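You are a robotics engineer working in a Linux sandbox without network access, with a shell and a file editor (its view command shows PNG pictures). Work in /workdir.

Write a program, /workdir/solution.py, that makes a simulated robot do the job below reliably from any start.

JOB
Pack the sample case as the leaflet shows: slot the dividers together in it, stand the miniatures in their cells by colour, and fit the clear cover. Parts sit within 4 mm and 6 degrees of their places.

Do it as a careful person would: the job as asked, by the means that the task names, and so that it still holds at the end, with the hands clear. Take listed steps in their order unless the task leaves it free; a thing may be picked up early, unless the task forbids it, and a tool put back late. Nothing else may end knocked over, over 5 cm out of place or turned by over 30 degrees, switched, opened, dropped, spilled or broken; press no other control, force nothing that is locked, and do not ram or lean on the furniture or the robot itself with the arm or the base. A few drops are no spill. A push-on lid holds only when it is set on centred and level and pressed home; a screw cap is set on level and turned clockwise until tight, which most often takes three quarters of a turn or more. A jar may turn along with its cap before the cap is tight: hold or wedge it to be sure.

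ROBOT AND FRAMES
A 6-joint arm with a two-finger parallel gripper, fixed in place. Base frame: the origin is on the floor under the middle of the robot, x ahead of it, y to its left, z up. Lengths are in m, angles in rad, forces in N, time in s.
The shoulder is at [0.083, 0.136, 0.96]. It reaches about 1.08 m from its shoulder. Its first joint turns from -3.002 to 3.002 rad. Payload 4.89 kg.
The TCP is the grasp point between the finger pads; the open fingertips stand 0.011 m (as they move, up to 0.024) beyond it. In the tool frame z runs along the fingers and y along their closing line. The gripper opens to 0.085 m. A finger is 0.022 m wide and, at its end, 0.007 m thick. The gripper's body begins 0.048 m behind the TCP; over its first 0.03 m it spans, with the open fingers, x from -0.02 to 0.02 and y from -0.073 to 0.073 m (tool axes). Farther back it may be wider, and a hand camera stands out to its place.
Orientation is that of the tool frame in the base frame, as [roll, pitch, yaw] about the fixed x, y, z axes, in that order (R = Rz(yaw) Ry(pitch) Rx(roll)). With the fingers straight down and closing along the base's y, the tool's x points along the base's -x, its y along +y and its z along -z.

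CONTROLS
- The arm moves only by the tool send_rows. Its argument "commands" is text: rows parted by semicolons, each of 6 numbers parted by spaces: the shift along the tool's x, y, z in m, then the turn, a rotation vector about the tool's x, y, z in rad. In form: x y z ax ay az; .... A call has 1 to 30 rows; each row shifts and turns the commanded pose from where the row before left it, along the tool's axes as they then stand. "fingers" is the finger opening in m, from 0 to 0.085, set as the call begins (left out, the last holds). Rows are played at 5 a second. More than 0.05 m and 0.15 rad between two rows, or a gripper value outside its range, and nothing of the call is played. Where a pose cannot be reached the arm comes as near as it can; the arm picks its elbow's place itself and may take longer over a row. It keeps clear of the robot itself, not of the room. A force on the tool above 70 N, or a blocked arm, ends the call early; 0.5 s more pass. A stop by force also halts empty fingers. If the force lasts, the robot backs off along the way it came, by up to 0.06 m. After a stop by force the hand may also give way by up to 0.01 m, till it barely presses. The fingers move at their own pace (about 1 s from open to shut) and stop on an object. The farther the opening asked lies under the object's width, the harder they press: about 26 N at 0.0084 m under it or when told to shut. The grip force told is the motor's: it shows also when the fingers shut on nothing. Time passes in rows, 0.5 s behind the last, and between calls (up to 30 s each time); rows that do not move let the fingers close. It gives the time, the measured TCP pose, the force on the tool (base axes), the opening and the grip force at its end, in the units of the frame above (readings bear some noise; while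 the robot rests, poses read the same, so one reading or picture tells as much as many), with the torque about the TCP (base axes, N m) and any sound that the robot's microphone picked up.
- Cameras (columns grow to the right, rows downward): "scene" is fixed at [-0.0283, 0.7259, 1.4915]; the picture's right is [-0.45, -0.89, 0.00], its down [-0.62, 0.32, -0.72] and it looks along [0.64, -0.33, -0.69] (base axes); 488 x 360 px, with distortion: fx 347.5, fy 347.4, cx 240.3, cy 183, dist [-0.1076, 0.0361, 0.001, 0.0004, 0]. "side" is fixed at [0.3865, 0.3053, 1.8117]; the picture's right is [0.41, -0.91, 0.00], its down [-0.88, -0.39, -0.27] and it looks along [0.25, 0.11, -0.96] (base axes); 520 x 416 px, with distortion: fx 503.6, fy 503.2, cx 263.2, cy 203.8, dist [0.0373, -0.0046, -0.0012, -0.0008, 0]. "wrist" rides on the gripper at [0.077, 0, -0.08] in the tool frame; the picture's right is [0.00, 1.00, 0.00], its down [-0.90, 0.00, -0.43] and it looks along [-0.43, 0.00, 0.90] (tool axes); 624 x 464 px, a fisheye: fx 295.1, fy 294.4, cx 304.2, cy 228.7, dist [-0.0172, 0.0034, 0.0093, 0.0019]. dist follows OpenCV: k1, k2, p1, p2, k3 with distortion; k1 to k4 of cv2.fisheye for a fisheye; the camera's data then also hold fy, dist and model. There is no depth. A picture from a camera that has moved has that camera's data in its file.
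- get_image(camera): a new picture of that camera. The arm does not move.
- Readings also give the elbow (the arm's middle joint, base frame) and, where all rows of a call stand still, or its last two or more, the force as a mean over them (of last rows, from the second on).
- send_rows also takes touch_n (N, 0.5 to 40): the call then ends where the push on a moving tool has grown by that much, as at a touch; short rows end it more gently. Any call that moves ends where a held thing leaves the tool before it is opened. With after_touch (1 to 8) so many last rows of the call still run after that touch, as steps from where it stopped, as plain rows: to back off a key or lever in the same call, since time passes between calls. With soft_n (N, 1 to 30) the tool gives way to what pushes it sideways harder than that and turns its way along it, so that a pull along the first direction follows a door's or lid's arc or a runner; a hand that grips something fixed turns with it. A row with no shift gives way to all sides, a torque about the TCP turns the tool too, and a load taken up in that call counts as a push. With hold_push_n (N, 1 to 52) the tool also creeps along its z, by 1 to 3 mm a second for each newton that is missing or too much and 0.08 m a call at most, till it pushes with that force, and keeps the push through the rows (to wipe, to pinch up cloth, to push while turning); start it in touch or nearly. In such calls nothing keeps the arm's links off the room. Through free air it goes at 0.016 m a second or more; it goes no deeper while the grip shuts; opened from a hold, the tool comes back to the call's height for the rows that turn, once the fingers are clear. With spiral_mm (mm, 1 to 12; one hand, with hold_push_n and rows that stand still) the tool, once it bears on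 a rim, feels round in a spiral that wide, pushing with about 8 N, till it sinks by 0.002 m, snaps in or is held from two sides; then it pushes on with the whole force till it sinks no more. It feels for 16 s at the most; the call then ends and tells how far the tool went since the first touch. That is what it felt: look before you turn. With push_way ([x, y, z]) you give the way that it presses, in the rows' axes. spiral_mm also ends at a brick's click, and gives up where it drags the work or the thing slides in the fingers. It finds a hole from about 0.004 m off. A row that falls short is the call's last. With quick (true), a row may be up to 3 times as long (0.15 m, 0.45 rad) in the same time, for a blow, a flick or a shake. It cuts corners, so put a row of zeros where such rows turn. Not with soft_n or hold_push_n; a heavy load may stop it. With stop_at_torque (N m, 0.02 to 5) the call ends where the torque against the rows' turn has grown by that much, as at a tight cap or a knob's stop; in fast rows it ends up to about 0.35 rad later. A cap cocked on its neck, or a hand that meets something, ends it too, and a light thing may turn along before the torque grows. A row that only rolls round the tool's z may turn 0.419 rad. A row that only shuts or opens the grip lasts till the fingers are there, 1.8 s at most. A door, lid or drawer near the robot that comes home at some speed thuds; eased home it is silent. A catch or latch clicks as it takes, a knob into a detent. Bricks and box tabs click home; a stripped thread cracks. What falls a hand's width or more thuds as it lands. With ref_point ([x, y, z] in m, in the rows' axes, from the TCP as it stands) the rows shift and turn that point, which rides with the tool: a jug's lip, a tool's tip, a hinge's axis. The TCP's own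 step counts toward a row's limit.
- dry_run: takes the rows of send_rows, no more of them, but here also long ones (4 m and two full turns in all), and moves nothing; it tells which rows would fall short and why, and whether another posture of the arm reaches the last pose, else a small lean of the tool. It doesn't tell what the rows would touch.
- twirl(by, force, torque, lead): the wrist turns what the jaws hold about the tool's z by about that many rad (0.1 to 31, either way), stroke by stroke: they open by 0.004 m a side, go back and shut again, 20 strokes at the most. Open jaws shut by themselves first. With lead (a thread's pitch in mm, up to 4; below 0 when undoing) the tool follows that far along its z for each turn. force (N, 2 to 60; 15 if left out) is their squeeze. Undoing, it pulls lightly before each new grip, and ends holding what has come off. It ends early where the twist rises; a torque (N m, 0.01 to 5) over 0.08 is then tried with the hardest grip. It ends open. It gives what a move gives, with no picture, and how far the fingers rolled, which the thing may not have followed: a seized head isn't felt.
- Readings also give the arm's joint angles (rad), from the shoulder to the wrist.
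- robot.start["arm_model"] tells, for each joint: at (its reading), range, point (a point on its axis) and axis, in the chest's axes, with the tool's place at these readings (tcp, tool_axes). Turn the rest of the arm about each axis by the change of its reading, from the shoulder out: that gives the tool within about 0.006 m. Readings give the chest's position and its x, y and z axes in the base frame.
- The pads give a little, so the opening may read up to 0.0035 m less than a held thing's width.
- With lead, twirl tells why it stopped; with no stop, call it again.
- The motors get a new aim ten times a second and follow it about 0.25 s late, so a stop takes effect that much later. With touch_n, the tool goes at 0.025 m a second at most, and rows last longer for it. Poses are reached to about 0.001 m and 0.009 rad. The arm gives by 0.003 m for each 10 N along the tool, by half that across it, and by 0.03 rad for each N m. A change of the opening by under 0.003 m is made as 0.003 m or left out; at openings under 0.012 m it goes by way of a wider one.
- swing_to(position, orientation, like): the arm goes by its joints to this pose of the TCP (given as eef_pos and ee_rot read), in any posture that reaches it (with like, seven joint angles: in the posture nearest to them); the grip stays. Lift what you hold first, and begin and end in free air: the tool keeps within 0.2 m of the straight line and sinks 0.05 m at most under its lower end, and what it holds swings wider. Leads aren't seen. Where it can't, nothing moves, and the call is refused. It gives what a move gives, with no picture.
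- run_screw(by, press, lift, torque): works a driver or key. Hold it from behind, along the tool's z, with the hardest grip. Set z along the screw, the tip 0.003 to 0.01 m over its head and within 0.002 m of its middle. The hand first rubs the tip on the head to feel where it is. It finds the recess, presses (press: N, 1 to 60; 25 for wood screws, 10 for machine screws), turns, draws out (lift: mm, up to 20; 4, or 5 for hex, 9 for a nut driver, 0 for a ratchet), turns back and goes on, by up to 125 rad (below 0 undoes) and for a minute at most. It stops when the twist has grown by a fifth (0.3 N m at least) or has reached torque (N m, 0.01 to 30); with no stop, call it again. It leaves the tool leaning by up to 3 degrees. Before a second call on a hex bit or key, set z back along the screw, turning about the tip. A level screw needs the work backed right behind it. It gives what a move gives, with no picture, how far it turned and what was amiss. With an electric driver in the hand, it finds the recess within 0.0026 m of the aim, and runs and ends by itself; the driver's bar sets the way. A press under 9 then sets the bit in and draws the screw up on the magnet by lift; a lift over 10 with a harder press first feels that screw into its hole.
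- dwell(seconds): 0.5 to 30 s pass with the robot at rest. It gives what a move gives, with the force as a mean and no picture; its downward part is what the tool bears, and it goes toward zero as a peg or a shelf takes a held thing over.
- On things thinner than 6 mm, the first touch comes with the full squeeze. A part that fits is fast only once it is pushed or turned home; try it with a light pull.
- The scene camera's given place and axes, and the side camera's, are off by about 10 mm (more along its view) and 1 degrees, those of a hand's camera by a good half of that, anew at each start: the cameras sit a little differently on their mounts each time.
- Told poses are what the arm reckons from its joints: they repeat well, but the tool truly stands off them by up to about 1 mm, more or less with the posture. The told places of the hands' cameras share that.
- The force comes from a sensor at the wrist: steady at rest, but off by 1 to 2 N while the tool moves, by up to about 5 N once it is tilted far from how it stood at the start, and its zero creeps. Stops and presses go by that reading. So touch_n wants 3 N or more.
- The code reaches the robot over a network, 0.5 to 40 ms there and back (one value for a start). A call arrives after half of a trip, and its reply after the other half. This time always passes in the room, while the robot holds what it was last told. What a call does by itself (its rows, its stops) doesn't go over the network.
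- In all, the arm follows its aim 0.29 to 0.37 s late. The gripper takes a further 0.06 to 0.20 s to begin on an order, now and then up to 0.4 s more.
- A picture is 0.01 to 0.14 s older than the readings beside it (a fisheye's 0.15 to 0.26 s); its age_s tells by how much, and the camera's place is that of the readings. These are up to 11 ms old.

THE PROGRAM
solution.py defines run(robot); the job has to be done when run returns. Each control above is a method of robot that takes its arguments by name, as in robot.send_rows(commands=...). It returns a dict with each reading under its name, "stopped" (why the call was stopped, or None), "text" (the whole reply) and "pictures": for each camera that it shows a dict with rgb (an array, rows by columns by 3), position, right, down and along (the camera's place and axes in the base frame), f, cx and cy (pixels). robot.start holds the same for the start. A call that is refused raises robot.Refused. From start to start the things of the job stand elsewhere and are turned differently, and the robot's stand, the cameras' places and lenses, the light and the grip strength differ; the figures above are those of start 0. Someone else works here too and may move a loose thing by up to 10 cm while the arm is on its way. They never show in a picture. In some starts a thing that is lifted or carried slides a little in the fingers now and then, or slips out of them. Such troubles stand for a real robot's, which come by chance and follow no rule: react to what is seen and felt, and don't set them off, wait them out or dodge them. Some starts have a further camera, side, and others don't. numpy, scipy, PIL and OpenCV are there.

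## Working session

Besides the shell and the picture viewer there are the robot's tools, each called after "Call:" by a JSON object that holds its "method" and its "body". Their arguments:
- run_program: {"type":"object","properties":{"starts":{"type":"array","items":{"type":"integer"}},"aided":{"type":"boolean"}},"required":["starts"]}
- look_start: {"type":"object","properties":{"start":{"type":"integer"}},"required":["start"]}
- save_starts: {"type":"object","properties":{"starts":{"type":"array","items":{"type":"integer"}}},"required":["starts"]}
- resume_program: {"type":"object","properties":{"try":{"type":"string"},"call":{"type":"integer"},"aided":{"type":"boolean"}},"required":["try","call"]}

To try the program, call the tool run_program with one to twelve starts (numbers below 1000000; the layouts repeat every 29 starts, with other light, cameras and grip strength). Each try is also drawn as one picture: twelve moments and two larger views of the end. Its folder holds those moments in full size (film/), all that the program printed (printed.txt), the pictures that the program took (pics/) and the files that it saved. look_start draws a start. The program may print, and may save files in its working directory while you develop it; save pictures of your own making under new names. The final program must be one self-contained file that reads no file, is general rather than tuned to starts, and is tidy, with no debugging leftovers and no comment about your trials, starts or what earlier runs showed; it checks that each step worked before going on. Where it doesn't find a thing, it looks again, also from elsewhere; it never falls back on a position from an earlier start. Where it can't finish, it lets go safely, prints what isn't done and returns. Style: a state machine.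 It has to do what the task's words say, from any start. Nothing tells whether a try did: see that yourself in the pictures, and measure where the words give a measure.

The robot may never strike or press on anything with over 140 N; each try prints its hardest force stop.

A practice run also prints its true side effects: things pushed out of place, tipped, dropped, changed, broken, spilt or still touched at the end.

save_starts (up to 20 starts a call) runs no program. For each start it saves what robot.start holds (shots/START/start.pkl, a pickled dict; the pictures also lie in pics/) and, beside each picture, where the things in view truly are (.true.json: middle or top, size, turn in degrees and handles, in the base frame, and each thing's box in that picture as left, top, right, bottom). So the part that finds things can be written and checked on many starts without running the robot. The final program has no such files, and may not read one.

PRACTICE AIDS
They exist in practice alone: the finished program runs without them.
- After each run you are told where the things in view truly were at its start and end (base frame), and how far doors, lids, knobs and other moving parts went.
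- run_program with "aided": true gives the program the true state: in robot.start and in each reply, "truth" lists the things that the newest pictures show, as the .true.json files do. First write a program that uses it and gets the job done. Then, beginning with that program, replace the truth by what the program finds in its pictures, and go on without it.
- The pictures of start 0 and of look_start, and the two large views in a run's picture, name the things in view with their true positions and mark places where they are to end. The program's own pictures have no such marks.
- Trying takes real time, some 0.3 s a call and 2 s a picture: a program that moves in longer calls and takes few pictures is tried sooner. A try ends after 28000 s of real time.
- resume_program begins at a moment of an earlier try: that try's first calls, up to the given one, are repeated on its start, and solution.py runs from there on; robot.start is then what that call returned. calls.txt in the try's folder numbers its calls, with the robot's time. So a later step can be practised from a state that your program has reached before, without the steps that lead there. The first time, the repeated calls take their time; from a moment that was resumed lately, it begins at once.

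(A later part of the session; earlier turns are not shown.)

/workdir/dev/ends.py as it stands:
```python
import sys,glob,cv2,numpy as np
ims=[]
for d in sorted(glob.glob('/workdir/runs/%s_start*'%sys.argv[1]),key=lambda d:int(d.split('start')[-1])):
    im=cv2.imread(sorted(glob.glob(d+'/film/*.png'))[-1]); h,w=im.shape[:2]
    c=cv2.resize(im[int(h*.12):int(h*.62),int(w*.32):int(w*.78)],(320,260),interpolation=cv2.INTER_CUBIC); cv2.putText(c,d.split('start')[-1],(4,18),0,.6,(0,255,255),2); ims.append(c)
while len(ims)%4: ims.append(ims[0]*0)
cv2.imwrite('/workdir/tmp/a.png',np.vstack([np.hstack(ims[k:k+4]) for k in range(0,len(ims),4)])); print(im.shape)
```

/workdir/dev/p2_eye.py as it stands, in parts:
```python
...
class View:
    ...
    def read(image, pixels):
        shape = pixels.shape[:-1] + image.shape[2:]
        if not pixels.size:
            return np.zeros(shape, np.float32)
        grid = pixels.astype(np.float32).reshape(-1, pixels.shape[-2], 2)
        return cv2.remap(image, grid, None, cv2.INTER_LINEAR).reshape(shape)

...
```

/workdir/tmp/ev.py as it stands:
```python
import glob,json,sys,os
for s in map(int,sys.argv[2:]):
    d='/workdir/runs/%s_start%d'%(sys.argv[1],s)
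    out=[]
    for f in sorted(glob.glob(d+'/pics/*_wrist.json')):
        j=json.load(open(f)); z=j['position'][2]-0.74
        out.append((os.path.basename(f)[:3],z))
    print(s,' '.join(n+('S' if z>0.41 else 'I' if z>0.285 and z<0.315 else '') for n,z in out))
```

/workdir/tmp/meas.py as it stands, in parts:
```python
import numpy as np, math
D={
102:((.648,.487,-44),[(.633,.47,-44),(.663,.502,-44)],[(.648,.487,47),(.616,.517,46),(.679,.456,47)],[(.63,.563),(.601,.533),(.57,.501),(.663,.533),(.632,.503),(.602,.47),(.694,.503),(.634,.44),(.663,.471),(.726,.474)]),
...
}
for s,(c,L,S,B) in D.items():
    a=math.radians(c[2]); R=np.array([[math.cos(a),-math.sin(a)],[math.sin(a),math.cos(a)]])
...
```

View /workdir/tmp/a.png

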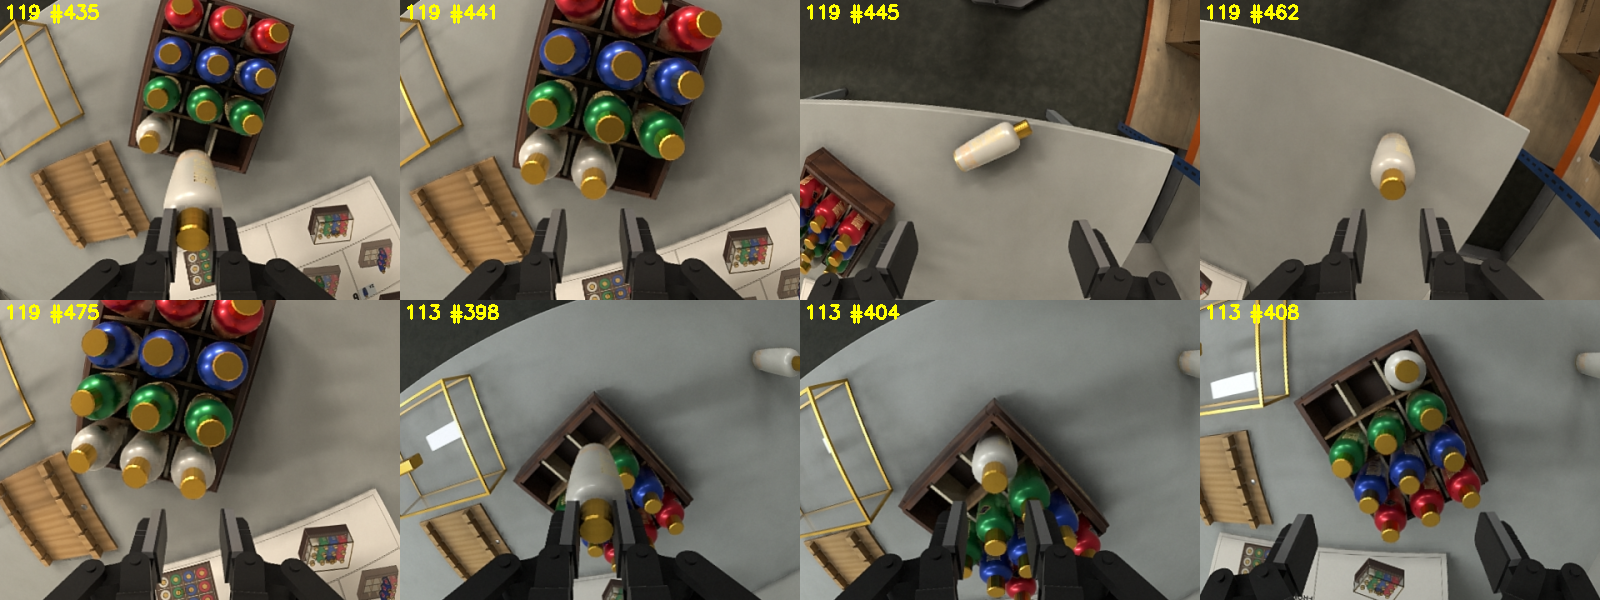

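Call:
{"method": "run_program", "body": {"starts": [122,123,124,125,126,127,128,129,130,131]}}

```text
start 122: the program ran to its end; ended at 715 s after 408 calls; force stops 0; side effects: none; picture: runs/043_start122/film.png
truly, at the start (base frame, m): sample case middle [0.673, 0.43, 0.767], turned 128.0 degrees; long divider middle [0.87, 0.304, 0.768], turned -45.0 degrees; long divider middle [0.891, 0.325, 0.768], turned -45.0 degrees; short divider middle [0.806, 0.24, 0.768], turned -45.0 degrees; short divider middle [0.827, 0.262, 0.768], turned -45.0 degrees; short divider middle [0.849, 0.283, 0.768], turned -45.0 degrees; red miniature middle [0.385, 0.638, 0.789], turned 55.0 degrees; red miniature middle [0.274, 0.661, 0.789], turned -14.0 degrees; red miniature middle [0.494, 0.553, 0.789], turned -57.0 degrees; blue miniature middle [0.235, 0.55, 0.789], turned -52.0 degrees; blue miniature middle [0.289, 0.494, 0.789], turned 129.0 degrees; blue miniature middle [0.571, 0.756, 0.789], turned 60.0 degrees; green miniature middle [0.31, 0.756, 0.789], turned 137.0 degrees; green miniature middle [0.607, 0.575, 0.789], turned -125.0 degrees; green miniature middle [0.386, 0.462, 0.789], turned -95.0 degrees; white miniature middle [0.502, 0.714, 0.789], turned 61.0 degrees
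truly, at the end (base frame, m): sample case middle [0.673, 0.43, 0.767], turned 129.0 degrees; long divider middle [0.656, 0.417, 0.77], turned -51.0 degrees; long divider middle [0.69, 0.445, 0.77], turned -51.0 degrees; short divider middle [0.701, 0.398, 0.77], turned 39.0 degrees; short divider middle [0.673, 0.431, 0.77], turned 39.0 degrees; short divider middle [0.645, 0.465, 0.77], turned 39.0 degrees; red miniature middle [0.632, 0.482, 0.797], turned 14.0 degrees; red miniature middle [0.667, 0.51, 0.797], turned -62.0 degrees; red miniature middle [0.598, 0.455, 0.797], turned -84.0 degrees; blue miniature middle [0.695, 0.477, 0.797], turned -99.0 degrees; blue miniature middle [0.66, 0.448, 0.797], turned 89.0 degrees; blue miniature middle [0.626, 0.419, 0.797], turned 31.0 degrees; green miniature middle [0.721, 0.441, 0.797], turned 90.0 degrees; green miniature middle [0.654, 0.388, 0.797], turned -147.0 degrees; green miniature middle [0.689, 0.414, 0.797], turned -125.0 degrees; white miniature middle [0.75, 0.408, 0.797], turned 31.0 degrees
The case is packed and covered.

start 123: the program ran to its end; ended at 700 s after 377 calls; force stops 0; side effects: none; picture: runs/043_start123/film.png
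truly, at the start (base frame, m): sample case middle [0.69, 0.529, 0.767], turned 110.0 degrees; long divider middle [0.907, 0.408, 0.768], turned -45.0 degrees; long divider middle [0.926, 0.431, 0.768], turned -45.0 degrees; short divider middle [0.841, 0.346, 0.768], turned -45.0 degrees; short divider middle [0.863, 0.368, 0.768], turned -45.0 degrees; short divider middle [0.884, 0.389, 0.768], turned -45.0 degrees; red miniature middle [0.526, 0.706, 0.789], turned -13.0 degrees; red miniature middle [0.298, 0.67, 0.789], turned 6.0 degrees; red miniature middle [0.463, 0.655, 0.789], turned -115.0 degrees; blue miniature middle [0.226, 0.723, 0.789], turned -80.0 degrees; blue miniature middle [0.419, 0.594, 0.789], turned 78.0 degrees; blue miniature middle [0.536, 0.787, 0.789], turned -25.0 degrees; green miniature middle [0.327, 0.836, 0.789], turned -2.0 degrees; green miniature middle [0.593, 0.739, 0.789], turned 68.0 degrees; green miniature middle [0.491, 0.436, 0.789], turned -164.0 degrees; white miniature middle [0.442, 0.836, 0.789], turned -13.0 degrees
truly, at the end (base frame, m): sample case middle [0.691, 0.529, 0.767], turned 111.0 degrees; long divider middle [0.67, 0.522, 0.77], turned 111.0 degrees; long divider middle [0.711, 0.537, 0.77], turned 111.0 degrees; short divider middle [0.706, 0.488, 0.77], turned 21.0 degrees; short divider middle [0.691, 0.53, 0.77], turned 21.0 degrees; short divider middle [0.676, 0.57, 0.77], turned 21.0 degrees; red miniature middle [0.626, 0.576, 0.797], turned -33.0 degrees; red miniature middle [0.71, 0.606, 0.797], turned -28.0 degrees; red miniature middle [0.667, 0.592, 0.797], turned -138.0 degrees; blue miniature middle [0.725, 0.567, 0.797], turned -121.0 degrees; blue miniature middle [0.642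, 0.535, 0.797], turned 55.0 degrees; blue miniature middle [0.682, 0.55, 0.797], turned -48.0 degrees; green miniature middle [0.742, 0.525, 0.797], turned -38.0 degrees; green miniature middle [0.698, 0.508, 0.797], turned 49.0 degrees; green miniature middle [0.658, 0.494, 0.797], turned -174.0 degrees; white miniature middle [0.756, 0.483, 0.797], turned -58.0 degrees
The case is packed and covered.

start 124: the program ran to its end; ended at 711 s after 391 calls; force stops 0; side effects: none; picture: runs/043_start124/film.png
truly, at the start (base frame, m): sample case middle [0.728, 0.364, 0.767], turned 108.0 degrees; long divider middle [0.94, 0.233, 0.768], turned -45.0 degrees; long divider middle [0.962, 0.255, 0.768], turned -45.0 degrees; short divider middle [0.877, 0.17, 0.768], turned -45.0 degrees; short divider middle [0.898, 0.191, 0.768], turned -45.0 degrees; short divider middle [0.919, 0.212, 0.768], turned -45.0 degrees; red miniature middle [0.46, 0.444, 0.789], turned 173.0 degrees; red miniature middle [0.327, 0.616, 0.789], turned -1.0 degrees; red miniature middle [0.577, 0.3, 0.789], turned -115.0 degrees; blue miniature middle [0.248, 0.548, 0.789], turned 132.0 degrees; blue miniature middle [0.333, 0.427, 0.789], turned -127.0 degrees; blue miniature middle [0.606, 0.615, 0.789], turned 0.0 degrees; green miniature middle [0.425, 0.686, 0.789], turned -131.0 degrees; green miniature middle [0.661, 0.526, 0.789], turned -70.0 degrees; green miniature middle [0.508, 0.395, 0.789], turned -91.0 degrees; white miniature middle [0.559, 0.663, 0.789], turned 82.0 degrees
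truly, at the end (base frame, m): sample case middle [0.729, 0.365, 0.767], turned 108.0 degrees; long divider middle [0.708, 0.357, 0.77], turned 108.0 degrees; long divider middle [0.75, 0.371, 0.77], turned 108.0 degrees; short divider middle [0.742, 0.323, 0.77], turned 18.0 degrees; short divider middle [0.729, 0.364, 0.77], turned 18.0 degrees; short divider middle [0.715, 0.406, 0.77], turned 18.0 degrees; red miniature middle [0.709, 0.427, 0.797], turned 143.0 degrees; red miniature middle [0.752, 0.442, 0.797], turned -55.0 degrees; red miniature middle [0.666, 0.413, 0.797], turned -126.0 degrees; blue miniature middle [0.765, 0.4, 0.797], turned 77.0 degrees; blue miniature middle [0.723, 0.386, 0.797], turned -166.0 degrees; blue miniature middle [0.682, 0.372, 0.797], turned -30.0 degrees; green miniature middle [0.778, 0.358, 0.797], turned -175.0 degrees; green miniature middle [0.737, 0.345, 0.797], turned -93.0 degrees; green miniature middle [0.694, 0.33, 0.797], turned -114.0 degrees; white miniature middle [0.792, 0.316, 0.797], turned 48.0 degrees
The case is packed and covered.

start 125: the program ran to its end; ended at 754 s after 451 calls; force stops 0; side effects: none; picture: runs/043_start125/film.png
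truly, at the start (base frame, m): sample case middle [0.648, 0.289, 0.767], turned -43.0 degrees; long divider middle [0.905, 0.198, 0.768], turned -45.0 degrees; long divider middle [0.926, 0.219, 0.768], turned -45.0 degrees; short divider middle [0.841, 0.134, 0.768], turned -45.0 degrees; short divider middle [0.863, 0.156, 0.768], turned -45.0 degrees; short divider middle [0.884, 0.177, 0.768], turned -45.0 degrees; red miniature middle [0.445, 0.511, 0.789], turned 54.0 degrees; red miniature middle [0.398, 0.638, 0.789], turned -39.0 degrees; red miniature middle [0.64, 0.467, 0.789], turned -67.0 degrees; blue miniature middle [0.269, 0.483, 0.789], turned -166.0 degrees; blue miniature middle [0.3, 0.395, 0.789], turned 175.0 degrees; blue miniature middle [0.583, 0.618, 0.789], turned -144.0 degrees; green miniature middle [0.339, 0.588, 0.789], turned -47.0 degrees; green miniature middle [0.497, 0.548, 0.789], turned 92.0 degrees; green miniature middle [0.474, 0.327, 0.789], turned 173.0 degrees; white miniature middle [0.459, 0.689, 0.789], turned 134.0 degrees
truly, at the end (base frame, m): sample case middle [0.649, 0.29, 0.767], turned -43.0 degrees; long divider middle [0.634, 0.273, 0.77], turned -43.0 degrees; long divider middle [0.663, 0.306, 0.77], turned -43.0 degrees; short divider middle [0.648, 0.289, 0.77], turned 47.0 degrees; short divider middle [0.617, 0.319, 0.77], turned 47.0 degrees; short divider middle [0.68, 0.26, 0.77], turned 47.0 degrees; red miniature middle [0.601, 0.335, 0.797], turned 19.0 degrees; red miniature middle [0.631, 0.367, 0.797], turned -84.0 degrees; red miniature middle [0.57, 0.301, 0.797], turned -88.0 degrees; blue miniature middle [0.664, 0.336, 0.797], turned 144.0 degrees; blue miniature middle [0.604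, 0.272, 0.797], turned 133.0 degrees; blue miniature middle [0.634, 0.305, 0.797], turned -174.0 degrees; green miniature middle [0.696, 0.308, 0.797], turned -94.0 degrees; green miniature middle [0.665, 0.276, 0.797], turned 58.0 degrees; green miniature middle [0.636, 0.242, 0.797], turned 152.0 degrees; white miniature middle [0.728, 0.278, 0.797], turned 91.0 degrees
The case is packed and covered.

start 126: the program ran to its end; ended at 714 s after 408 calls; force stops 0; side effects: none; picture: runs/043_start126/film.png
truly, at the start (base frame, m): sample case middle [0.556, 0.423, 0.767], turned 165.0 degrees; long divider middle [0.834, 0.34, 0.768], turned -45.0 degrees; long divider middle [0.855, 0.361, 0.768], turned -45.0 degrees; short divider middle [0.768, 0.279, 0.768], turned -45.0 degrees; short divider middle [0.792, 0.297, 0.768], turned -45.0 degrees; short divider middle [0.813, 0.319, 0.768], turned -45.0 degrees; red miniature middle [0.481, 0.604, 0.789], turned -19.0 degrees; red miniature middle [0.364, 0.691, 0.789], turned 76.0 degrees; red miniature middle [0.414, 0.644, 0.789], turned 147.0 degrees; blue miniature middle [0.219, 0.744, 0.789], turned -118.0 degrees; blue miniature middle [0.247, 0.53, 0.789], turned 15.0 degrees; blue miniature middle [0.468, 0.713, 0.789], turned 84.0 degrees; green miniature middle [0.28, 0.675, 0.789], turned 57.0 degrees; green miniature middle [0.533, 0.646, 0.789], turned 33.0 degrees; green miniature middle [0.417, 0.521, 0.789], turned -72.0 degrees; white miniature middle [0.414, 0.755, 0.789], turned -145.0 degrees
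truly, at the end (base frame, m): sample case middle [0.556, 0.424, 0.767], turned 165.0 degrees; long divider middle [0.55, 0.403, 0.77], turned -15.0 degrees; long divider middle [0.562, 0.445, 0.77], turned -15.0 degrees; short divider middle [0.556, 0.424, 0.77], turned 75.0 degrees; short divider middle [0.514, 0.435, 0.77], turned 75.0 degrees; short divider middle [0.598, 0.412, 0.77], turned 75.0 degrees; red miniature middle [0.481, 0.399, 0.797], turned -44.0 degrees; red miniature middle [0.504, 0.484, 0.797], turned 40.0 degrees; red miniature middle [0.492, 0.441, 0.797], turned 116.0 degrees; blue miniature middle [0.546, 0.474, 0.797], turned -166.0 degrees; blue miniature middle [0.524, 0.387, 0.797], turned -25.0 degrees; blue miniature middle [0.535, 0.43, 0.797], turned 54.0 degrees; green miniature middle [0.589, 0.461, 0.797], turned 16.0 degrees; green miniature middle [0.577, 0.419, 0.797], turned 10.0 degrees; green miniature middle [0.566, 0.376, 0.797], turned -97.0 degrees; white miniature middle [0.63, 0.449, 0.797], turned -180.0 degrees
The case is packed and covered.

start 127: the program ran to its end; ended at 674 s after 389 calls; force stops 0; side effects: none; picture: runs/043_start127/film.png
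truly, at the start (base frame, m): sample case middle [0.682, 0.444, 0.767], turned -142.0 degrees; long divider middle [0.94, 0.304, 0.768], turned -45.0 degrees; long divider middle [0.962, 0.326, 0.768], turned -45.0 degrees; short divider middle [0.877, 0.241, 0.768], turned -45.0 degrees; short divider middle [0.898, 0.262, 0.768], turned -45.0 degrees; short divider middle [0.919, 0.283, 0.768], turned -45.0 degrees; red miniature middle [0.487, 0.628, 0.789], turned -26.0 degrees; red miniature middle [0.299, 0.677, 0.789], turned -106.0 degrees; red miniature middle [0.553, 0.555, 0.789], turned 39.0 degrees; blue miniature middle [0.318, 0.573, 0.789], turned -164.0 degrees; blue miniature middle [0.37, 0.497, 0.789], turned 110.0 degrees; blue miniature middle [0.608, 0.669, 0.789], turned -47.0 degrees; green miniature middle [0.457, 0.698, 0.789], turned 5.0 degrees; green miniature middle [0.581, 0.615, 0.789], turned -136.0 degrees; green miniature middle [0.496, 0.346, 0.789], turned -60.0 degrees; white miniature middle [0.423, 0.812, 0.789], turned -115.0 degrees
truly, at the end (base frame, m): sample case middle [0.682, 0.444, 0.767], turned -141.0 degrees; long divider middle [0.668, 0.461, 0.77], turned 39.0 degrees; long divider middle [0.696, 0.427, 0.77], turned 39.0 degrees; short divider middle [0.682, 0.444, 0.77], turned -51.0 degrees; short divider middle [0.647, 0.417, 0.77], turned -51.0 degrees; short divider middle [0.716, 0.472, 0.77], turned -51.0 degrees; red miniature middle [0.733, 0.485, 0.797], turned -58.0 degrees; red miniature middle [0.761, 0.452, 0.797], turned -153.0 degrees; red miniature middle [0.706, 0.52, 0.797], turned 15.0 degrees; blue miniature middle [0.727, 0.424, 0.797], turned 154.0 degrees; blue miniature middle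 [0.7, 0.459, 0.797], turned 75.0 degrees; blue miniature middle [0.672, 0.492, 0.797], turned -74.0 degrees; green miniature middle [0.692, 0.397, 0.797], turned -32.0 degrees; green miniature middle [0.637, 0.466, 0.797], turned -162.0 degrees; green miniature middle [0.665, 0.43, 0.797], turned -75.0 degrees; white miniature middle [0.659, 0.369, 0.797], turned -157.0 degrees
The case is packed and covered.

start 128: the program ran to its end; ended at 682 s after 398 calls; force stops 0; side effects: none; picture: runs/043_start128/film.png
truly, at the start (base frame, m): sample case middle [0.472, 0.448, 0.767], turned -38.0 degrees; long divider middle [0.799, 0.304, 0.768], turned -45.0 degrees; long divider middle [0.82, 0.325, 0.768], turned -45.0 degrees; short divider middle [0.735, 0.24, 0.768], turned -45.0 degrees; short divider middle [0.757, 0.262, 0.768], turned -45.0 degrees; short divider middle [0.781, 0.279, 0.768], turned -45.0 degrees; red miniature middle [0.312, 0.651, 0.789], turned 97.0 degrees; red miniature middle [0.209, 0.649, 0.789], turned -44.0 degrees; red miniature middle [0.371, 0.605, 0.789], turned -146.0 degrees; blue miniature middle [0.18, 0.578, 0.789], turned -52.0 degrees; blue miniature middle [0.206, 0.518, 0.789], turned -45.0 degrees; blue miniature middle [0.36, 0.722, 0.789], turned -54.0 degrees; green miniature middle [0.264, 0.744, 0.789], turned 167.0 degrees; green miniature middle [0.419, 0.66, 0.789], turned -97.0 degrees; green miniature middle [0.332, 0.362, 0.789], turned 167.0 degrees; white miniature middle [0.439, 0.867, 0.789], turned -173.0 degrees
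truly, at the end (base frame, m): sample case middle [0.474, 0.449, 0.767], turned -37.0 degrees; long divider middle [0.46, 0.432, 0.77], turned -37.0 degrees; long divider middle [0.487, 0.467, 0.77], turned -37.0 degrees; short divider middle [0.474, 0.449, 0.77], turned 53.0 degrees; short divider middle [0.439, 0.476, 0.77], turned 53.0 degrees; short divider middle [0.508, 0.423, 0.77], turned 52.0 degrees; red miniature middle [0.421, 0.488, 0.797], turned 66.0 degrees; red miniature middle [0.448, 0.526, 0.797], turned -83.0 degrees; red miniature middle [0.395, 0.455, 0.797], turned -171.0 degrees; blue miniature middle [0.484, 0.498, 0.797], turned -92.0 degrees; blue miniature middle [0.431, 0.429, 0.797], turned -81.0 degrees; blue miniature middle [0.456, 0.464, 0.797], turned -84.0 degrees; green miniature middle [0.519, 0.472, 0.797], turned 131.0 degrees; green miniature middle [0.491, 0.436, 0.797], turned -121.0 degrees; green miniature middle [0.467, 0.401, 0.797], turned 153.0 degrees; white miniature middle [0.553, 0.446, 0.797], turned 158.0 degrees
The case is packed and covered.

start 129: the program ran to its end; ended at 690 s after 385 calls; force stops 0; side effects: none; picture: runs/043_start129/film.png
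truly, at the start (base frame, m): sample case middle [0.686, 0.402, 0.767], turned 9.0 degrees; long divider middle [0.94, 0.304, 0.768], turned -45.0 degrees; long divider middle [0.962, 0.326, 0.768], turned -45.0 degrees; short divider middle [0.877, 0.241, 0.768], turned -45.0 degrees; short divider middle [0.898, 0.262, 0.768], turned -45.0 degrees; short divider middle [0.919, 0.283, 0.768], turned -45.0 degrees; red miniature middle [0.509, 0.625, 0.789], turned -37.0 degrees; red miniature middle [0.398, 0.632, 0.789], turned -159.0 degrees; red miniature middle [0.562, 0.563, 0.789], turned 19.0 degrees; blue miniature middle [0.276, 0.624, 0.789], turned -46.0 degrees; blue miniature middle [0.345, 0.559, 0.789], turned -147.0 degrees; blue miniature middle [0.661, 0.67, 0.789], turned -33.0 degrees; green miniature middle [0.342, 0.668, 0.789], turned 79.0 degrees; green miniature middle [0.722, 0.597, 0.789], turned 23.0 degrees; green miniature middle [0.528, 0.5, 0.789], turned 66.0 degrees; white miniature middle [0.554, 0.698, 0.789], turned 7.0 degrees
truly, at the end (base frame, m): sample case middle [0.688, 0.402, 0.767], turned 10.0 degrees; long divider middle [0.692, 0.381, 0.77], turned 10.0 degrees; long divider middle [0.684, 0.424, 0.77], turned 10.0 degrees; short divider middle [0.688, 0.402, 0.77], turned 100.0 degrees; short divider middle [0.645, 0.395, 0.77], turned 100.0 degrees; short divider middle [0.731, 0.409, 0.77], turned 100.0 degrees; red miniature middle [0.624, 0.391, 0.797], turned -67.0 degrees; red miniature middle [0.616, 0.435, 0.797], turned 164.0 degrees; red miniature middle [0.631, 0.349, 0.797], turned -5.0 degrees; blue miniature middle [0.66, 0.443, 0.797], turned -92.0 degrees; blue miniature middle [0.666,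 0.399, 0.797], turned 175.0 degrees; blue miniature middle [0.675, 0.356, 0.797], turned -56.0 degrees; green miniature middle [0.704, 0.45, 0.797], turned 36.0 degrees; green miniature middle [0.71, 0.407, 0.797], turned 5.0 degrees; green miniature middle [0.717, 0.364, 0.797], turned 44.0 degrees; white miniature middle [0.746, 0.457, 0.797], turned -23.0 degrees
The case is packed and covered.

start 130: the program ran to its end; ended at 852 s after 469 calls; force stops 0; side effects: none; picture: runs/043_start130/film.png
truly, at the start (base frame, m): sample case middle [0.59, 0.408, 0.767], turned -66.0 degrees; long divider middle [0.834, 0.269, 0.768], turned -45.0 degrees; long divider middle [0.856, 0.29, 0.768], turned -45.0 degrees; short divider middle [0.771, 0.205, 0.768], turned -45.0 degrees; short divider middle [0.792, 0.226, 0.768], turned -45.0 degrees; short divider middle [0.813, 0.247, 0.768], turned -45.0 degrees; red miniature middle [0.361, 0.643, 0.789], turned -3.0 degrees; red miniature middle [0.227, 0.641, 0.789], turned -92.0 degrees; red miniature middle [0.45, 0.506, 0.789], turned -95.0 degrees; blue miniature middle [0.153, 0.573, 0.789], turned 118.0 degrees; blue miniature middle [0.233, 0.499, 0.789], turned -129.0 degrees; blue miniature middle [0.512, 0.668, 0.789], turned -67.0 degrees; green miniature middle [0.26, 0.703, 0.789], turned 67.0 degrees; green miniature middle [0.544, 0.584, 0.789], turned -53.0 degrees; green miniature middle [0.405, 0.568, 0.789], turned -42.0 degrees; white miniature middle [0.414, 0.781, 0.789], turned -164.0 degrees
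truly, at the end (base frame, m): sample case middle [0.589, 0.409, 0.767], turned -66.0 degrees; long divider middle [0.569, 0.4, 0.77], turned 114.0 degrees; long divider middle [0.609, 0.418, 0.77], turned 114.0 degrees; short divider middle [0.589, 0.409, 0.77], turned 24.0 degrees; short divider middle [0.571, 0.449, 0.77], turned 24.0 degrees; short divider middle [0.606, 0.369, 0.77], turned -156.0 degrees; red miniature middle [0.562, 0.471, 0.797], turned -29.0 degrees; red miniature middle [0.603, 0.488, 0.797], turned -143.0 degrees; red miniature middle [0.522, 0.452, 0.797], turned -108.0 degrees; blue miniature middle [0.621, 0.447, 0.797], turned 61.0 degrees; blue miniature middle [0.581, 0.43, 0.797], turned -176.0 degrees; blue miniature middle [0.541, 0.411, 0.797], turned -99.0 degrees; green miniature middle [0.639, 0.408, 0.797], turned 15.0 degrees; green miniature middle [0.561, 0.372, 0.797], turned -79.0 degrees; green miniature middle [0.599, 0.389, 0.797], turned -76.0 degrees; white miniature middle [0.657, 0.366, 0.797], turned 155.0 degrees
The case is packed and covered.

start 131: the program ran to its end; ended at 681 s after 377 calls; force stops 0; side effects: none; picture: runs/043_start131/film.png
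truly, at the start (base frame, m): sample case middle [0.648, 0.486, 0.767], turned -44.0 degrees; long divider middle [0.905, 0.41, 0.768], turned -45.0 degrees; long divider middle [0.926, 0.432, 0.768], turned -45.0 degrees; short divider middle [0.841, 0.347, 0.768], turned -45.0 degrees; short divider middle [0.863, 0.368, 0.768], turned -45.0 degrees; short divider middle [0.884, 0.389, 0.768], turned -45.0 degrees; red miniature middle [0.446, 0.859, 0.789], turned 71.0 degrees; red miniature middle [0.352, 0.738, 0.789], turned 44.0 degrees; red miniature middle [0.493, 0.568, 0.789], turned 93.0 degrees; blue miniature middle [0.219, 0.723, 0.789], turned -120.0 degrees; blue miniature middle [0.316, 0.662, 0.789], turned 180.0 degrees; blue miniature middle [0.529, 0.781, 0.789], turned -31.0 degrees; green miniature middle [0.264, 0.793, 0.789], turned -147.0 degrees; green miniature middle [0.632, 0.692, 0.789], turned 95.0 degrees; green miniature middle [0.535, 0.705, 0.789], turned -130.0 degrees; white miniature middle [0.479, 0.952, 0.789], turned 132.0 degrees
truly, at the end (base frame, m): sample case middle [0.648, 0.486, 0.767], turned -43.0 degrees; long divider middle [0.633, 0.47, 0.77], turned -43.0 degrees; long divider middle [0.663, 0.502, 0.77], turned -43.0 degrees; short divider middle [0.648, 0.486, 0.77], turned 47.0 degrees; short divider middle [0.616, 0.516, 0.77], turned 46.0 degrees; short divider middle [0.68, 0.456, 0.77], turned 46.0 degrees; red miniature middle [0.631, 0.564, 0.797], turned 37.0 degrees; red miniature middle [0.601, 0.531, 0.797], turned 7.0 degrees; red miniature middle [0.571, 0.5, 0.797], turned 72.0 degrees; blue miniature middle [0.663, 0.534, 0.797], turned -166.0 degrees; blue miniature middle [0.632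, 0.501, 0.797], turned 142.0 degrees; blue miniature middle [0.602, 0.468, 0.797], turned -58.0 degrees; green miniature middle [0.695, 0.503, 0.797], turned 169.0 degrees; green miniature middle [0.635, 0.44, 0.797], turned 76.0 degrees; green miniature middle [0.665, 0.47, 0.797], turned -155.0 degrees; white miniature middle [0.726, 0.474, 0.797], turned 97.0 degrees
The case is packed and covered.
```

```bash
cd /workdir/dev; python3 ends.py 043; cd ../tmp; python3 - <<'E'
import re
s=open('meas.py').read()
new='''D={
122:((.673,.43,129),[(.656,.417,-51),(.69,.445,-51)],[(.701,.398,39),(.673,.431,39),(.645,.465,39)],[(.632,.482),(.667,.51),(.598,.455),(.695,.477),(.66,.448),(.626,.419),(.721,.441),(.654,.388),(.689,.414),(.75,.408)]),
123:((.691,.529,111),[(.67,.522,111),(.711,.537,111)],[(.706,.488,21),(.691,.53,21),(.676,.57,21)],[(.626,.576),(.71,.606),(.667,.592),(.725,.567),(.642,.535),(.682,.55),(.742,.525),(.698,.508),(.658,.494),(.756,.483)]),
124:((.729,.365,108),[(.708,.357,108),(.75,.371,108)],[(.742,.323,18),(.729,.364,18),(.715,.406,18)],[(.709,.427),(.752,.442),(.666,.413),(.765,.4),(.723,.386),(.682,.372),(.778,.358),(.737,.345),(.694,.33),(.792,.316)]),
125:((.649,.29,-43),[(.634,.273,-43),(.663,.306,-43)],[(.648,.289,47),(.617,.319,47),(.68,.26,47)],[(.601,.335),(.631,.367),(.57,.301),(.664,.336),(.604,.272),(.634,.305),(.696,.308),(.665,.276),(.636,.242),(.728,.278)]),
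126:((.556,.424,165),[(.55,.403,-15),(.562,.445,-15)],[(.556,.424,75),(.514,.435,75),(.598,.412,75)],[(.481,.399),(.504,.484),(.492,.441),(.546,.474),(.524,.387),(.535,.43),(.589,.461),(.577,.419),(.566,.376),(.63,.449)]),
127:((.682,.444,-141),[(.668,.461,39),(.696,.427,39)],[(.682,.444,-51),(.647,.417,-51),(.716,.472,-51)],[(.733,.485),(.761,.452),(.706,.52),(.727,.424),(.7,.459),(.672,.492),(.692,.397),(.637,.466),(.665,.43),(.659,.369)]),
128:((.474,.449,-37),[(.46,.432,-37),(.487,.467,-37)],[(.474,.449,53),(.439,.476,53),(.508,.423,52)],[(.421,.488),(.448,.526),(.395,.455),(.484,.498),(.431,.429),(.456,.464),(.519,.472),(.491,.436),(.467,.401),(.553,.446)]),
129:((.688,.402,10),[(.692,.381,10),(.684,.424,10)],[(.688,.402,100),(.645,.395,100),(.731,.409,100)],[(.624,.391),(.616,.435),(.631,.349),(.66,.443),(.666,.399),(.675,.356),(.704,.45),(.71,.407),(.717,.364),(.746,.457)]),
130:((.589,.409,-66),[(.569,.4,114),(.609,.418,114)],[(.589,.409,24),(.571,.449,24),(.606,.369,-156)],[(.562,.471),(.603,.488),(.522,.452),(.621,.447),(.581,.43),(.541,.411),(.639,.408),(.561,.372),(.599,.389),(.657,.366)]),
131:((.648,.486,-43),[(.633,.47,-43),(.663,.502,-43)],[(.648,.486,47),(.616,.516,46),(.68,.456,46)],[(.631,.564),(.601,.531),(.571,.5),(.663,.534),(.632,.501),(.602,.468),(.695,.503),(.635,.44),(.665,.47),(.726,.474)]),
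}
'''
open('meas2.py','w').write('import numpy as np, math\n'+new+s[s.index('for s,(c,L,S,B)'):])
E
python3 meas2.py; python3 ev.py 043 122 123 124 125 126 127 128 129 130 131 | cut -d' ' -f1,16-
```

```text
(400, 640, 3)
122 div 2.2 mm 0 deg mini 3.1 [66, 66, 66, 22, 22, 22, -22, -22, -22, -66] 10
123 div 1.0 mm 0 deg mini 2.2 [66, 66, 66, 22, 22, 22, -22, -22, -22, -66] 10
124 div 1.2 mm 0 deg mini 1.7 [66, 66, 66, 22, 22, 22, -22, -22, -22, -66] 10
125 div 1.4 mm 0 deg mini 2.0 [-66, -66, -66, -22, -22, -22, 22, 22, 22, 66] 10
126 div 0.8 mm 0 deg mini 1.8 [66, 66, 66, 22, 22, 22, -22, -22, -22, -66] 10
127 div 1.1 mm 0 deg mini 1.7 [-66, -66, -66, -22, -22, -22, 22, 22, 22, 66] 10
128 div 1.2 mm 1 deg mini 2.2 [-66, -66, -66, -22, -22, -22, 22, 22, 22, 66] 10
129 div 0.7 mm 0 deg mini 2.1 [-66, -66, -66, -22, -22, -22, 22, 22, 22, 66] 10
130 div 0.9 mm 0 deg mini 3.4 [-66, -66, -66, -22, -22, -22, 22, 22, 22, 66] 10
131 div 0.2 mm 1 deg mini 1.7 [-66, -66, -66, -22, -22, -22, 22, 22, 22, 66] 10
122 035 038 045 053 079 086 093 116 124 131 156 163 169 191 197 204 229 236I 242 244 251I 257 260 266I 273 275 281I 288 290 296I 303 305 311I 318 320 326I 333 335 341I 348 350 352 358I 365 367 373I 379 381 389S 391S 393S 395S 397S 399S 401S 404I 406I 408I 410 416I 423 425 427 433I 439 442 448I
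123 035 038 046 053 077 086 093 116 123 130 155 162 169 190 197 204 225 231I 238 240 246I 253 255 261I 268 270 277I 283 285 292I 298 300 307I 313 315 321I 328 330 336I 343 345 351I 358 360 362 368I 374 377 379 385I 391 393 400I 406 408 415I
124 035 038 046 053 072 095 102 109 131 138 145 168 175 181 207 214 220 242 249I 255 257 264I 270 272 279I 285 287 294I 300 302 309I 315 318 324I 330 332 339I 345 347 354I 360 362 369I 375 377 379 385I 392 394 400I 406 409 415I 421 423 430I
125 035 038 045 053 077 084 091 116 123 130 166 197 204 211 248 254 261 282 288I 294 297 303I 309 312 318I 323 326 332I 338 341 347S 349S 351S 353S 355S 357S 360S 362I 364I 366I 368 375I 381 383 390I 396 398 404I 411 413 419I 425 428 434I 440 442 449I 454 456 462I 468 471 477I 483 485 491I
126 035 038 045 053 071 089 113 120 127 149 156 162 185 192 198 222 229 236 256 263I 269 271 278I 284 287 293I 299 302 308I 314 317 319 325I 331 334 336 342I 348 351 357I 363 365 372I 378 380 387I 393 395 401I 408 410 416I 422 425 431I 437 439 441 448I
127 035 038 046 053 078 087 094 112 133 140 147 169 175 182 206 213 219 239 246I 252 254 261I 267 269 276I 282 285 291I 297 300 306I 312 315 321I 327 329 336I 342 344 351I 357 359 361 368I 374 376 382I 389 391 397I 403 406 412I 418 420 427I
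128 035 038 046 053 079 086 093 116 123 130 153 160 167 189 196 203 228 235I 241 243 250I 256 259 265I 272 274 280I 287 289 295I 302 304 310I 317 319 325I 332 334 340I 346 349 355I 361 363 366 372I 378 380 387I 393 395S 397S 399S 401S 404S 406S 408S 410I 412I 414I 416 423I 429 431 437I
129 035 038 046 053 079 086 093 111 133 140 146 168 175 181 203 210 217 238 244I 251 253 259I 266 268 274I 281 283 289I 296 298 304I 311 313 319I 326 328 334I 341 343 349I 355 358 364I 370 372 379I 385 387 394I 400 402 408I 415 417 423I
130 035 038 046 053 078 086 093 116 123 130 156 163 170 195 202I 204I 207I 209 211 213 220 228I 230I 232I 234 236 239 264 270 277 301 308I 314 316 323I 329 331 338I 344 346 352I 359 361 367I 373 376 382I 388 390 397I 403 405 411I 418 420 426I 432 434 441I 447 449 455I 462 464 466 472I 478 480 488 490 492 505 511I
131 035 039 047 054 077 084 091 117 124 131 153 159 166 192 199 205 226 233I 239 242 248I 255 257 263I 270 272 278I 285 287 293I 300 302 308I 315 317 323I 330 332 338I 344 347 353I 359 361 368I 374 376 383I 389 391 393 400 406 408 414I
```

View /workdir/tmp/a.png

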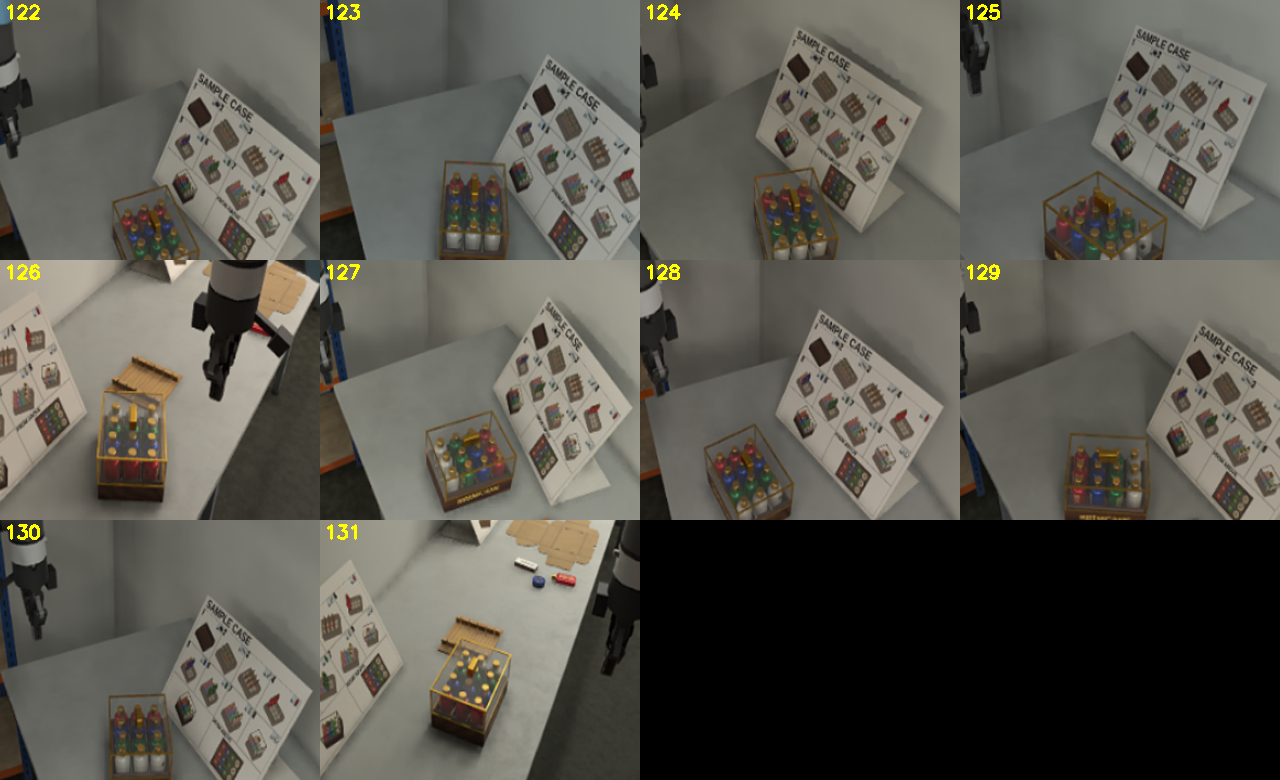

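```bash
cd /workdir; wc -l solution.py; python3 -m py_compile solution.py && echo ok; grep -nE "open\(|imwrite|imread|pickle|truth|np\.save|np\.load" solution.py | head; ls; cat tmp/ev3.py; ls -d */043* 2>/dev/null
```

```text
1960 solution.py
ok
__pycache__
dev
pics
runs
shots
solution.py
start0
tmp
import cv2,numpy as np,sys
d=sys.argv[1]; ns=list(map(int,sys.argv[2:])); ims=[]
for n in ns:
    im=cv2.imread('/workdir/runs/%s/pics/%03d_wrist.png'%(d,n))[0:400,40:573]
    im=cv2.resize(im,(480,360),interpolation=cv2.INTER_AREA); cv2.putText(im,'#%d'%n,(4,18),0,.6,(0,255,255),2); ims.append(im)
while len(ims)%3: ims.append(ims[0]*0)
cv2.imwrite('a.png',np.vstack([np.hstack(ims[k:k+3]) for k in range(0,len(ims),3)]))
runs/043_start122
runs/043_start123
runs/043_start124
runs/043_start125
runs/043_start126
runs/043_start127
runs/043_start128
runs/043_start129
runs/043_start130
runs/043_start131
```

```bash
cd /workdir/tmp; python3 ev3.py 043_start130 195 204 213 220 230 480 488 492 505; ls -la a.png
```

```text
-rw-r--r-- 1 agent agent 2020594 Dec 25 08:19 a.png
```

View /workdir/tmp/a.png

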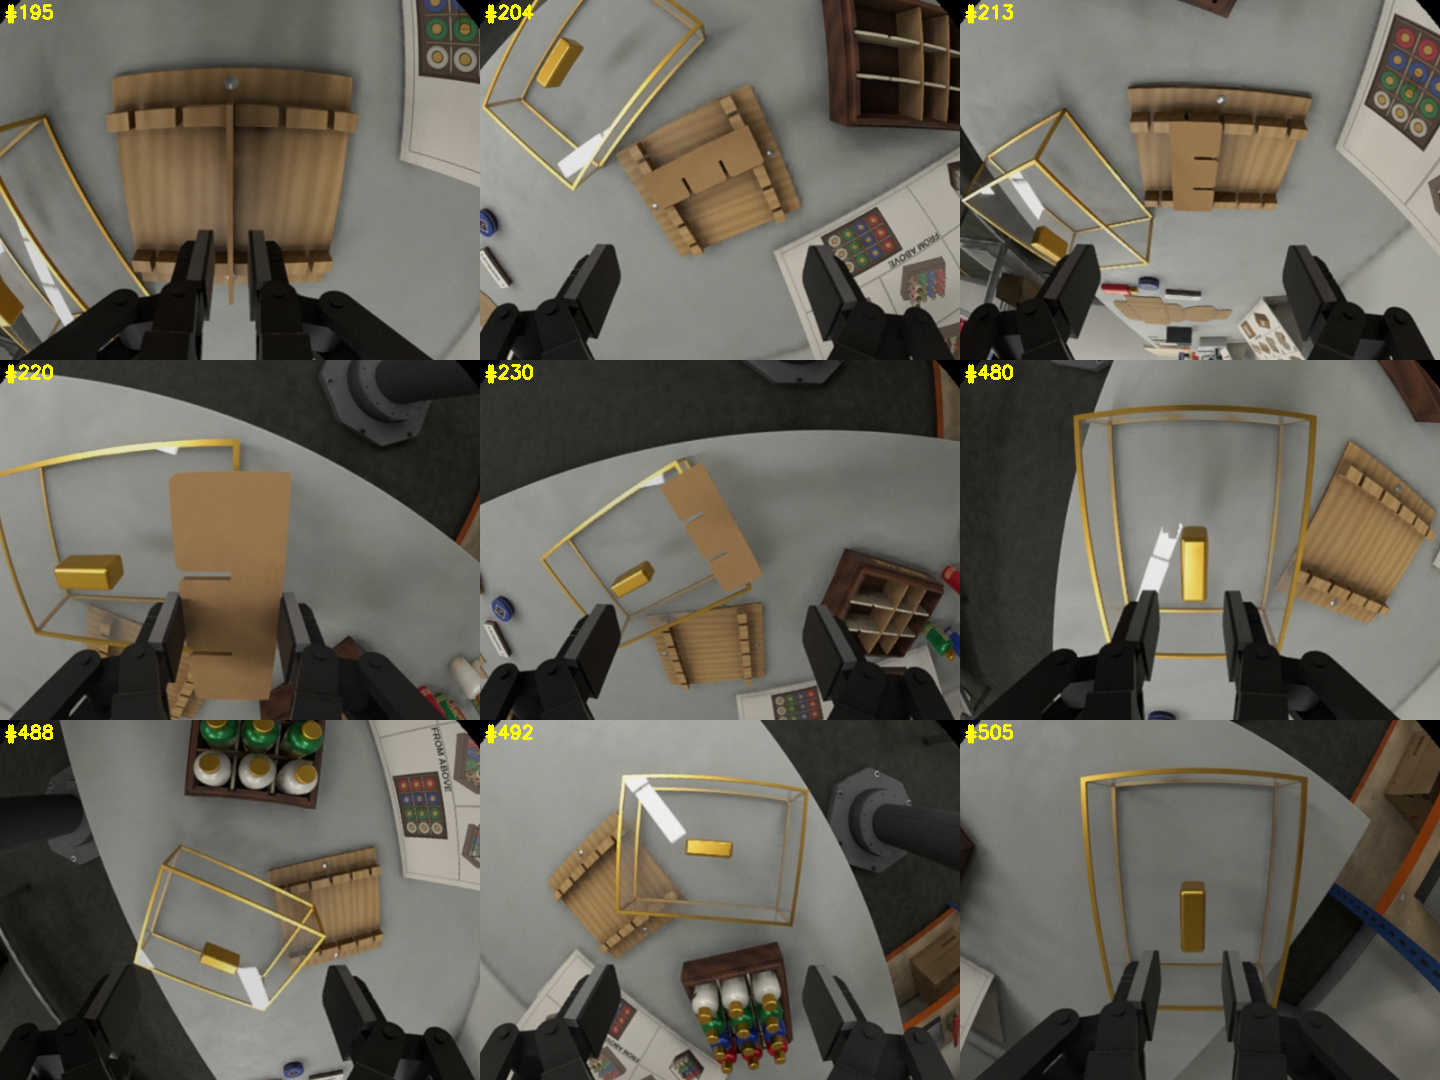

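```bash
cd /workdir/runs; for s in 122 123 124 125 126 127 128 129 130 131; do echo "== $s"; cat 043_start$s/printed.txt | head -20; done; ls 043_start130; ls 043_start130/pics | grep wrist.png | tr '\n' ' '
```

```text
== 122
The case is packed and covered.
== 123
The case is packed and covered.
== 124
The case is packed and covered.
== 125
The case is packed and covered.
== 126
The case is packed and covered.
== 127
The case is packed and covered.
== 128
The case is packed and covered.
== 129
The case is packed and covered.
== 130
The case is packed and covered.
== 131
The case is packed and covered.
calls.txt
film
film.png
pics
printed.txt
solution.py
000_wrist.png 002_wrist.png 005_wrist.png 007_wrist.png 010_wrist.png 012_wrist.png 015_wrist.png 017_wrist.png 020_wrist.png 022_wrist.png 025_wrist.png 027_wrist.png 030_wrist.png 033_wrist.png 035_wrist.png 038_wrist.png 046_wrist.png 053_wrist.png 078_wrist.png 086_wrist.png 093_wrist.png 116_wrist.png 123_wrist.png 130_wrist.png 156_wrist.png 163_wrist.png 170_wrist.png 195_wrist.png 202_wrist.png 204_wrist.png 207_wrist.png 209_wrist.png 211_wrist.png 213_wrist.png 220_wrist.png 228_wrist.png 230_wrist.png 232_wrist.png 234_wrist.png 236_wrist.png 239_wrist.png 264_wrist.png 270_wrist.png 277_wrist.png 301_wrist.png 308_wrist.png 314_wrist.png 316_wrist.png 323_wrist.png 329_wrist.png 331_wrist.png 338_wrist.png 344_wrist.png 346_wrist.png 352_wrist.png 359_wrist.png 361_wrist.png 367_wrist.png 373_wrist.png 376_wrist.png 382_wrist.png 388_wrist.png 390_wrist.png 397_wrist.png 403_wrist.png 405_wrist.png 411_wrist.png 418_wrist.png 420_wrist.png 426_wrist.png 432_wrist.png 434_wrist.png 441_wrist.png 447_wrist.png 449_wrist.png 455_wrist.png 462_wrist.png 464_wrist.png 466_wrist.png 472_wrist.png 478_wrist.png 480_wrist.png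 488_wrist.png 490_wrist.png 492_wrist.png 505_wrist.png 511_wrist.png 
```

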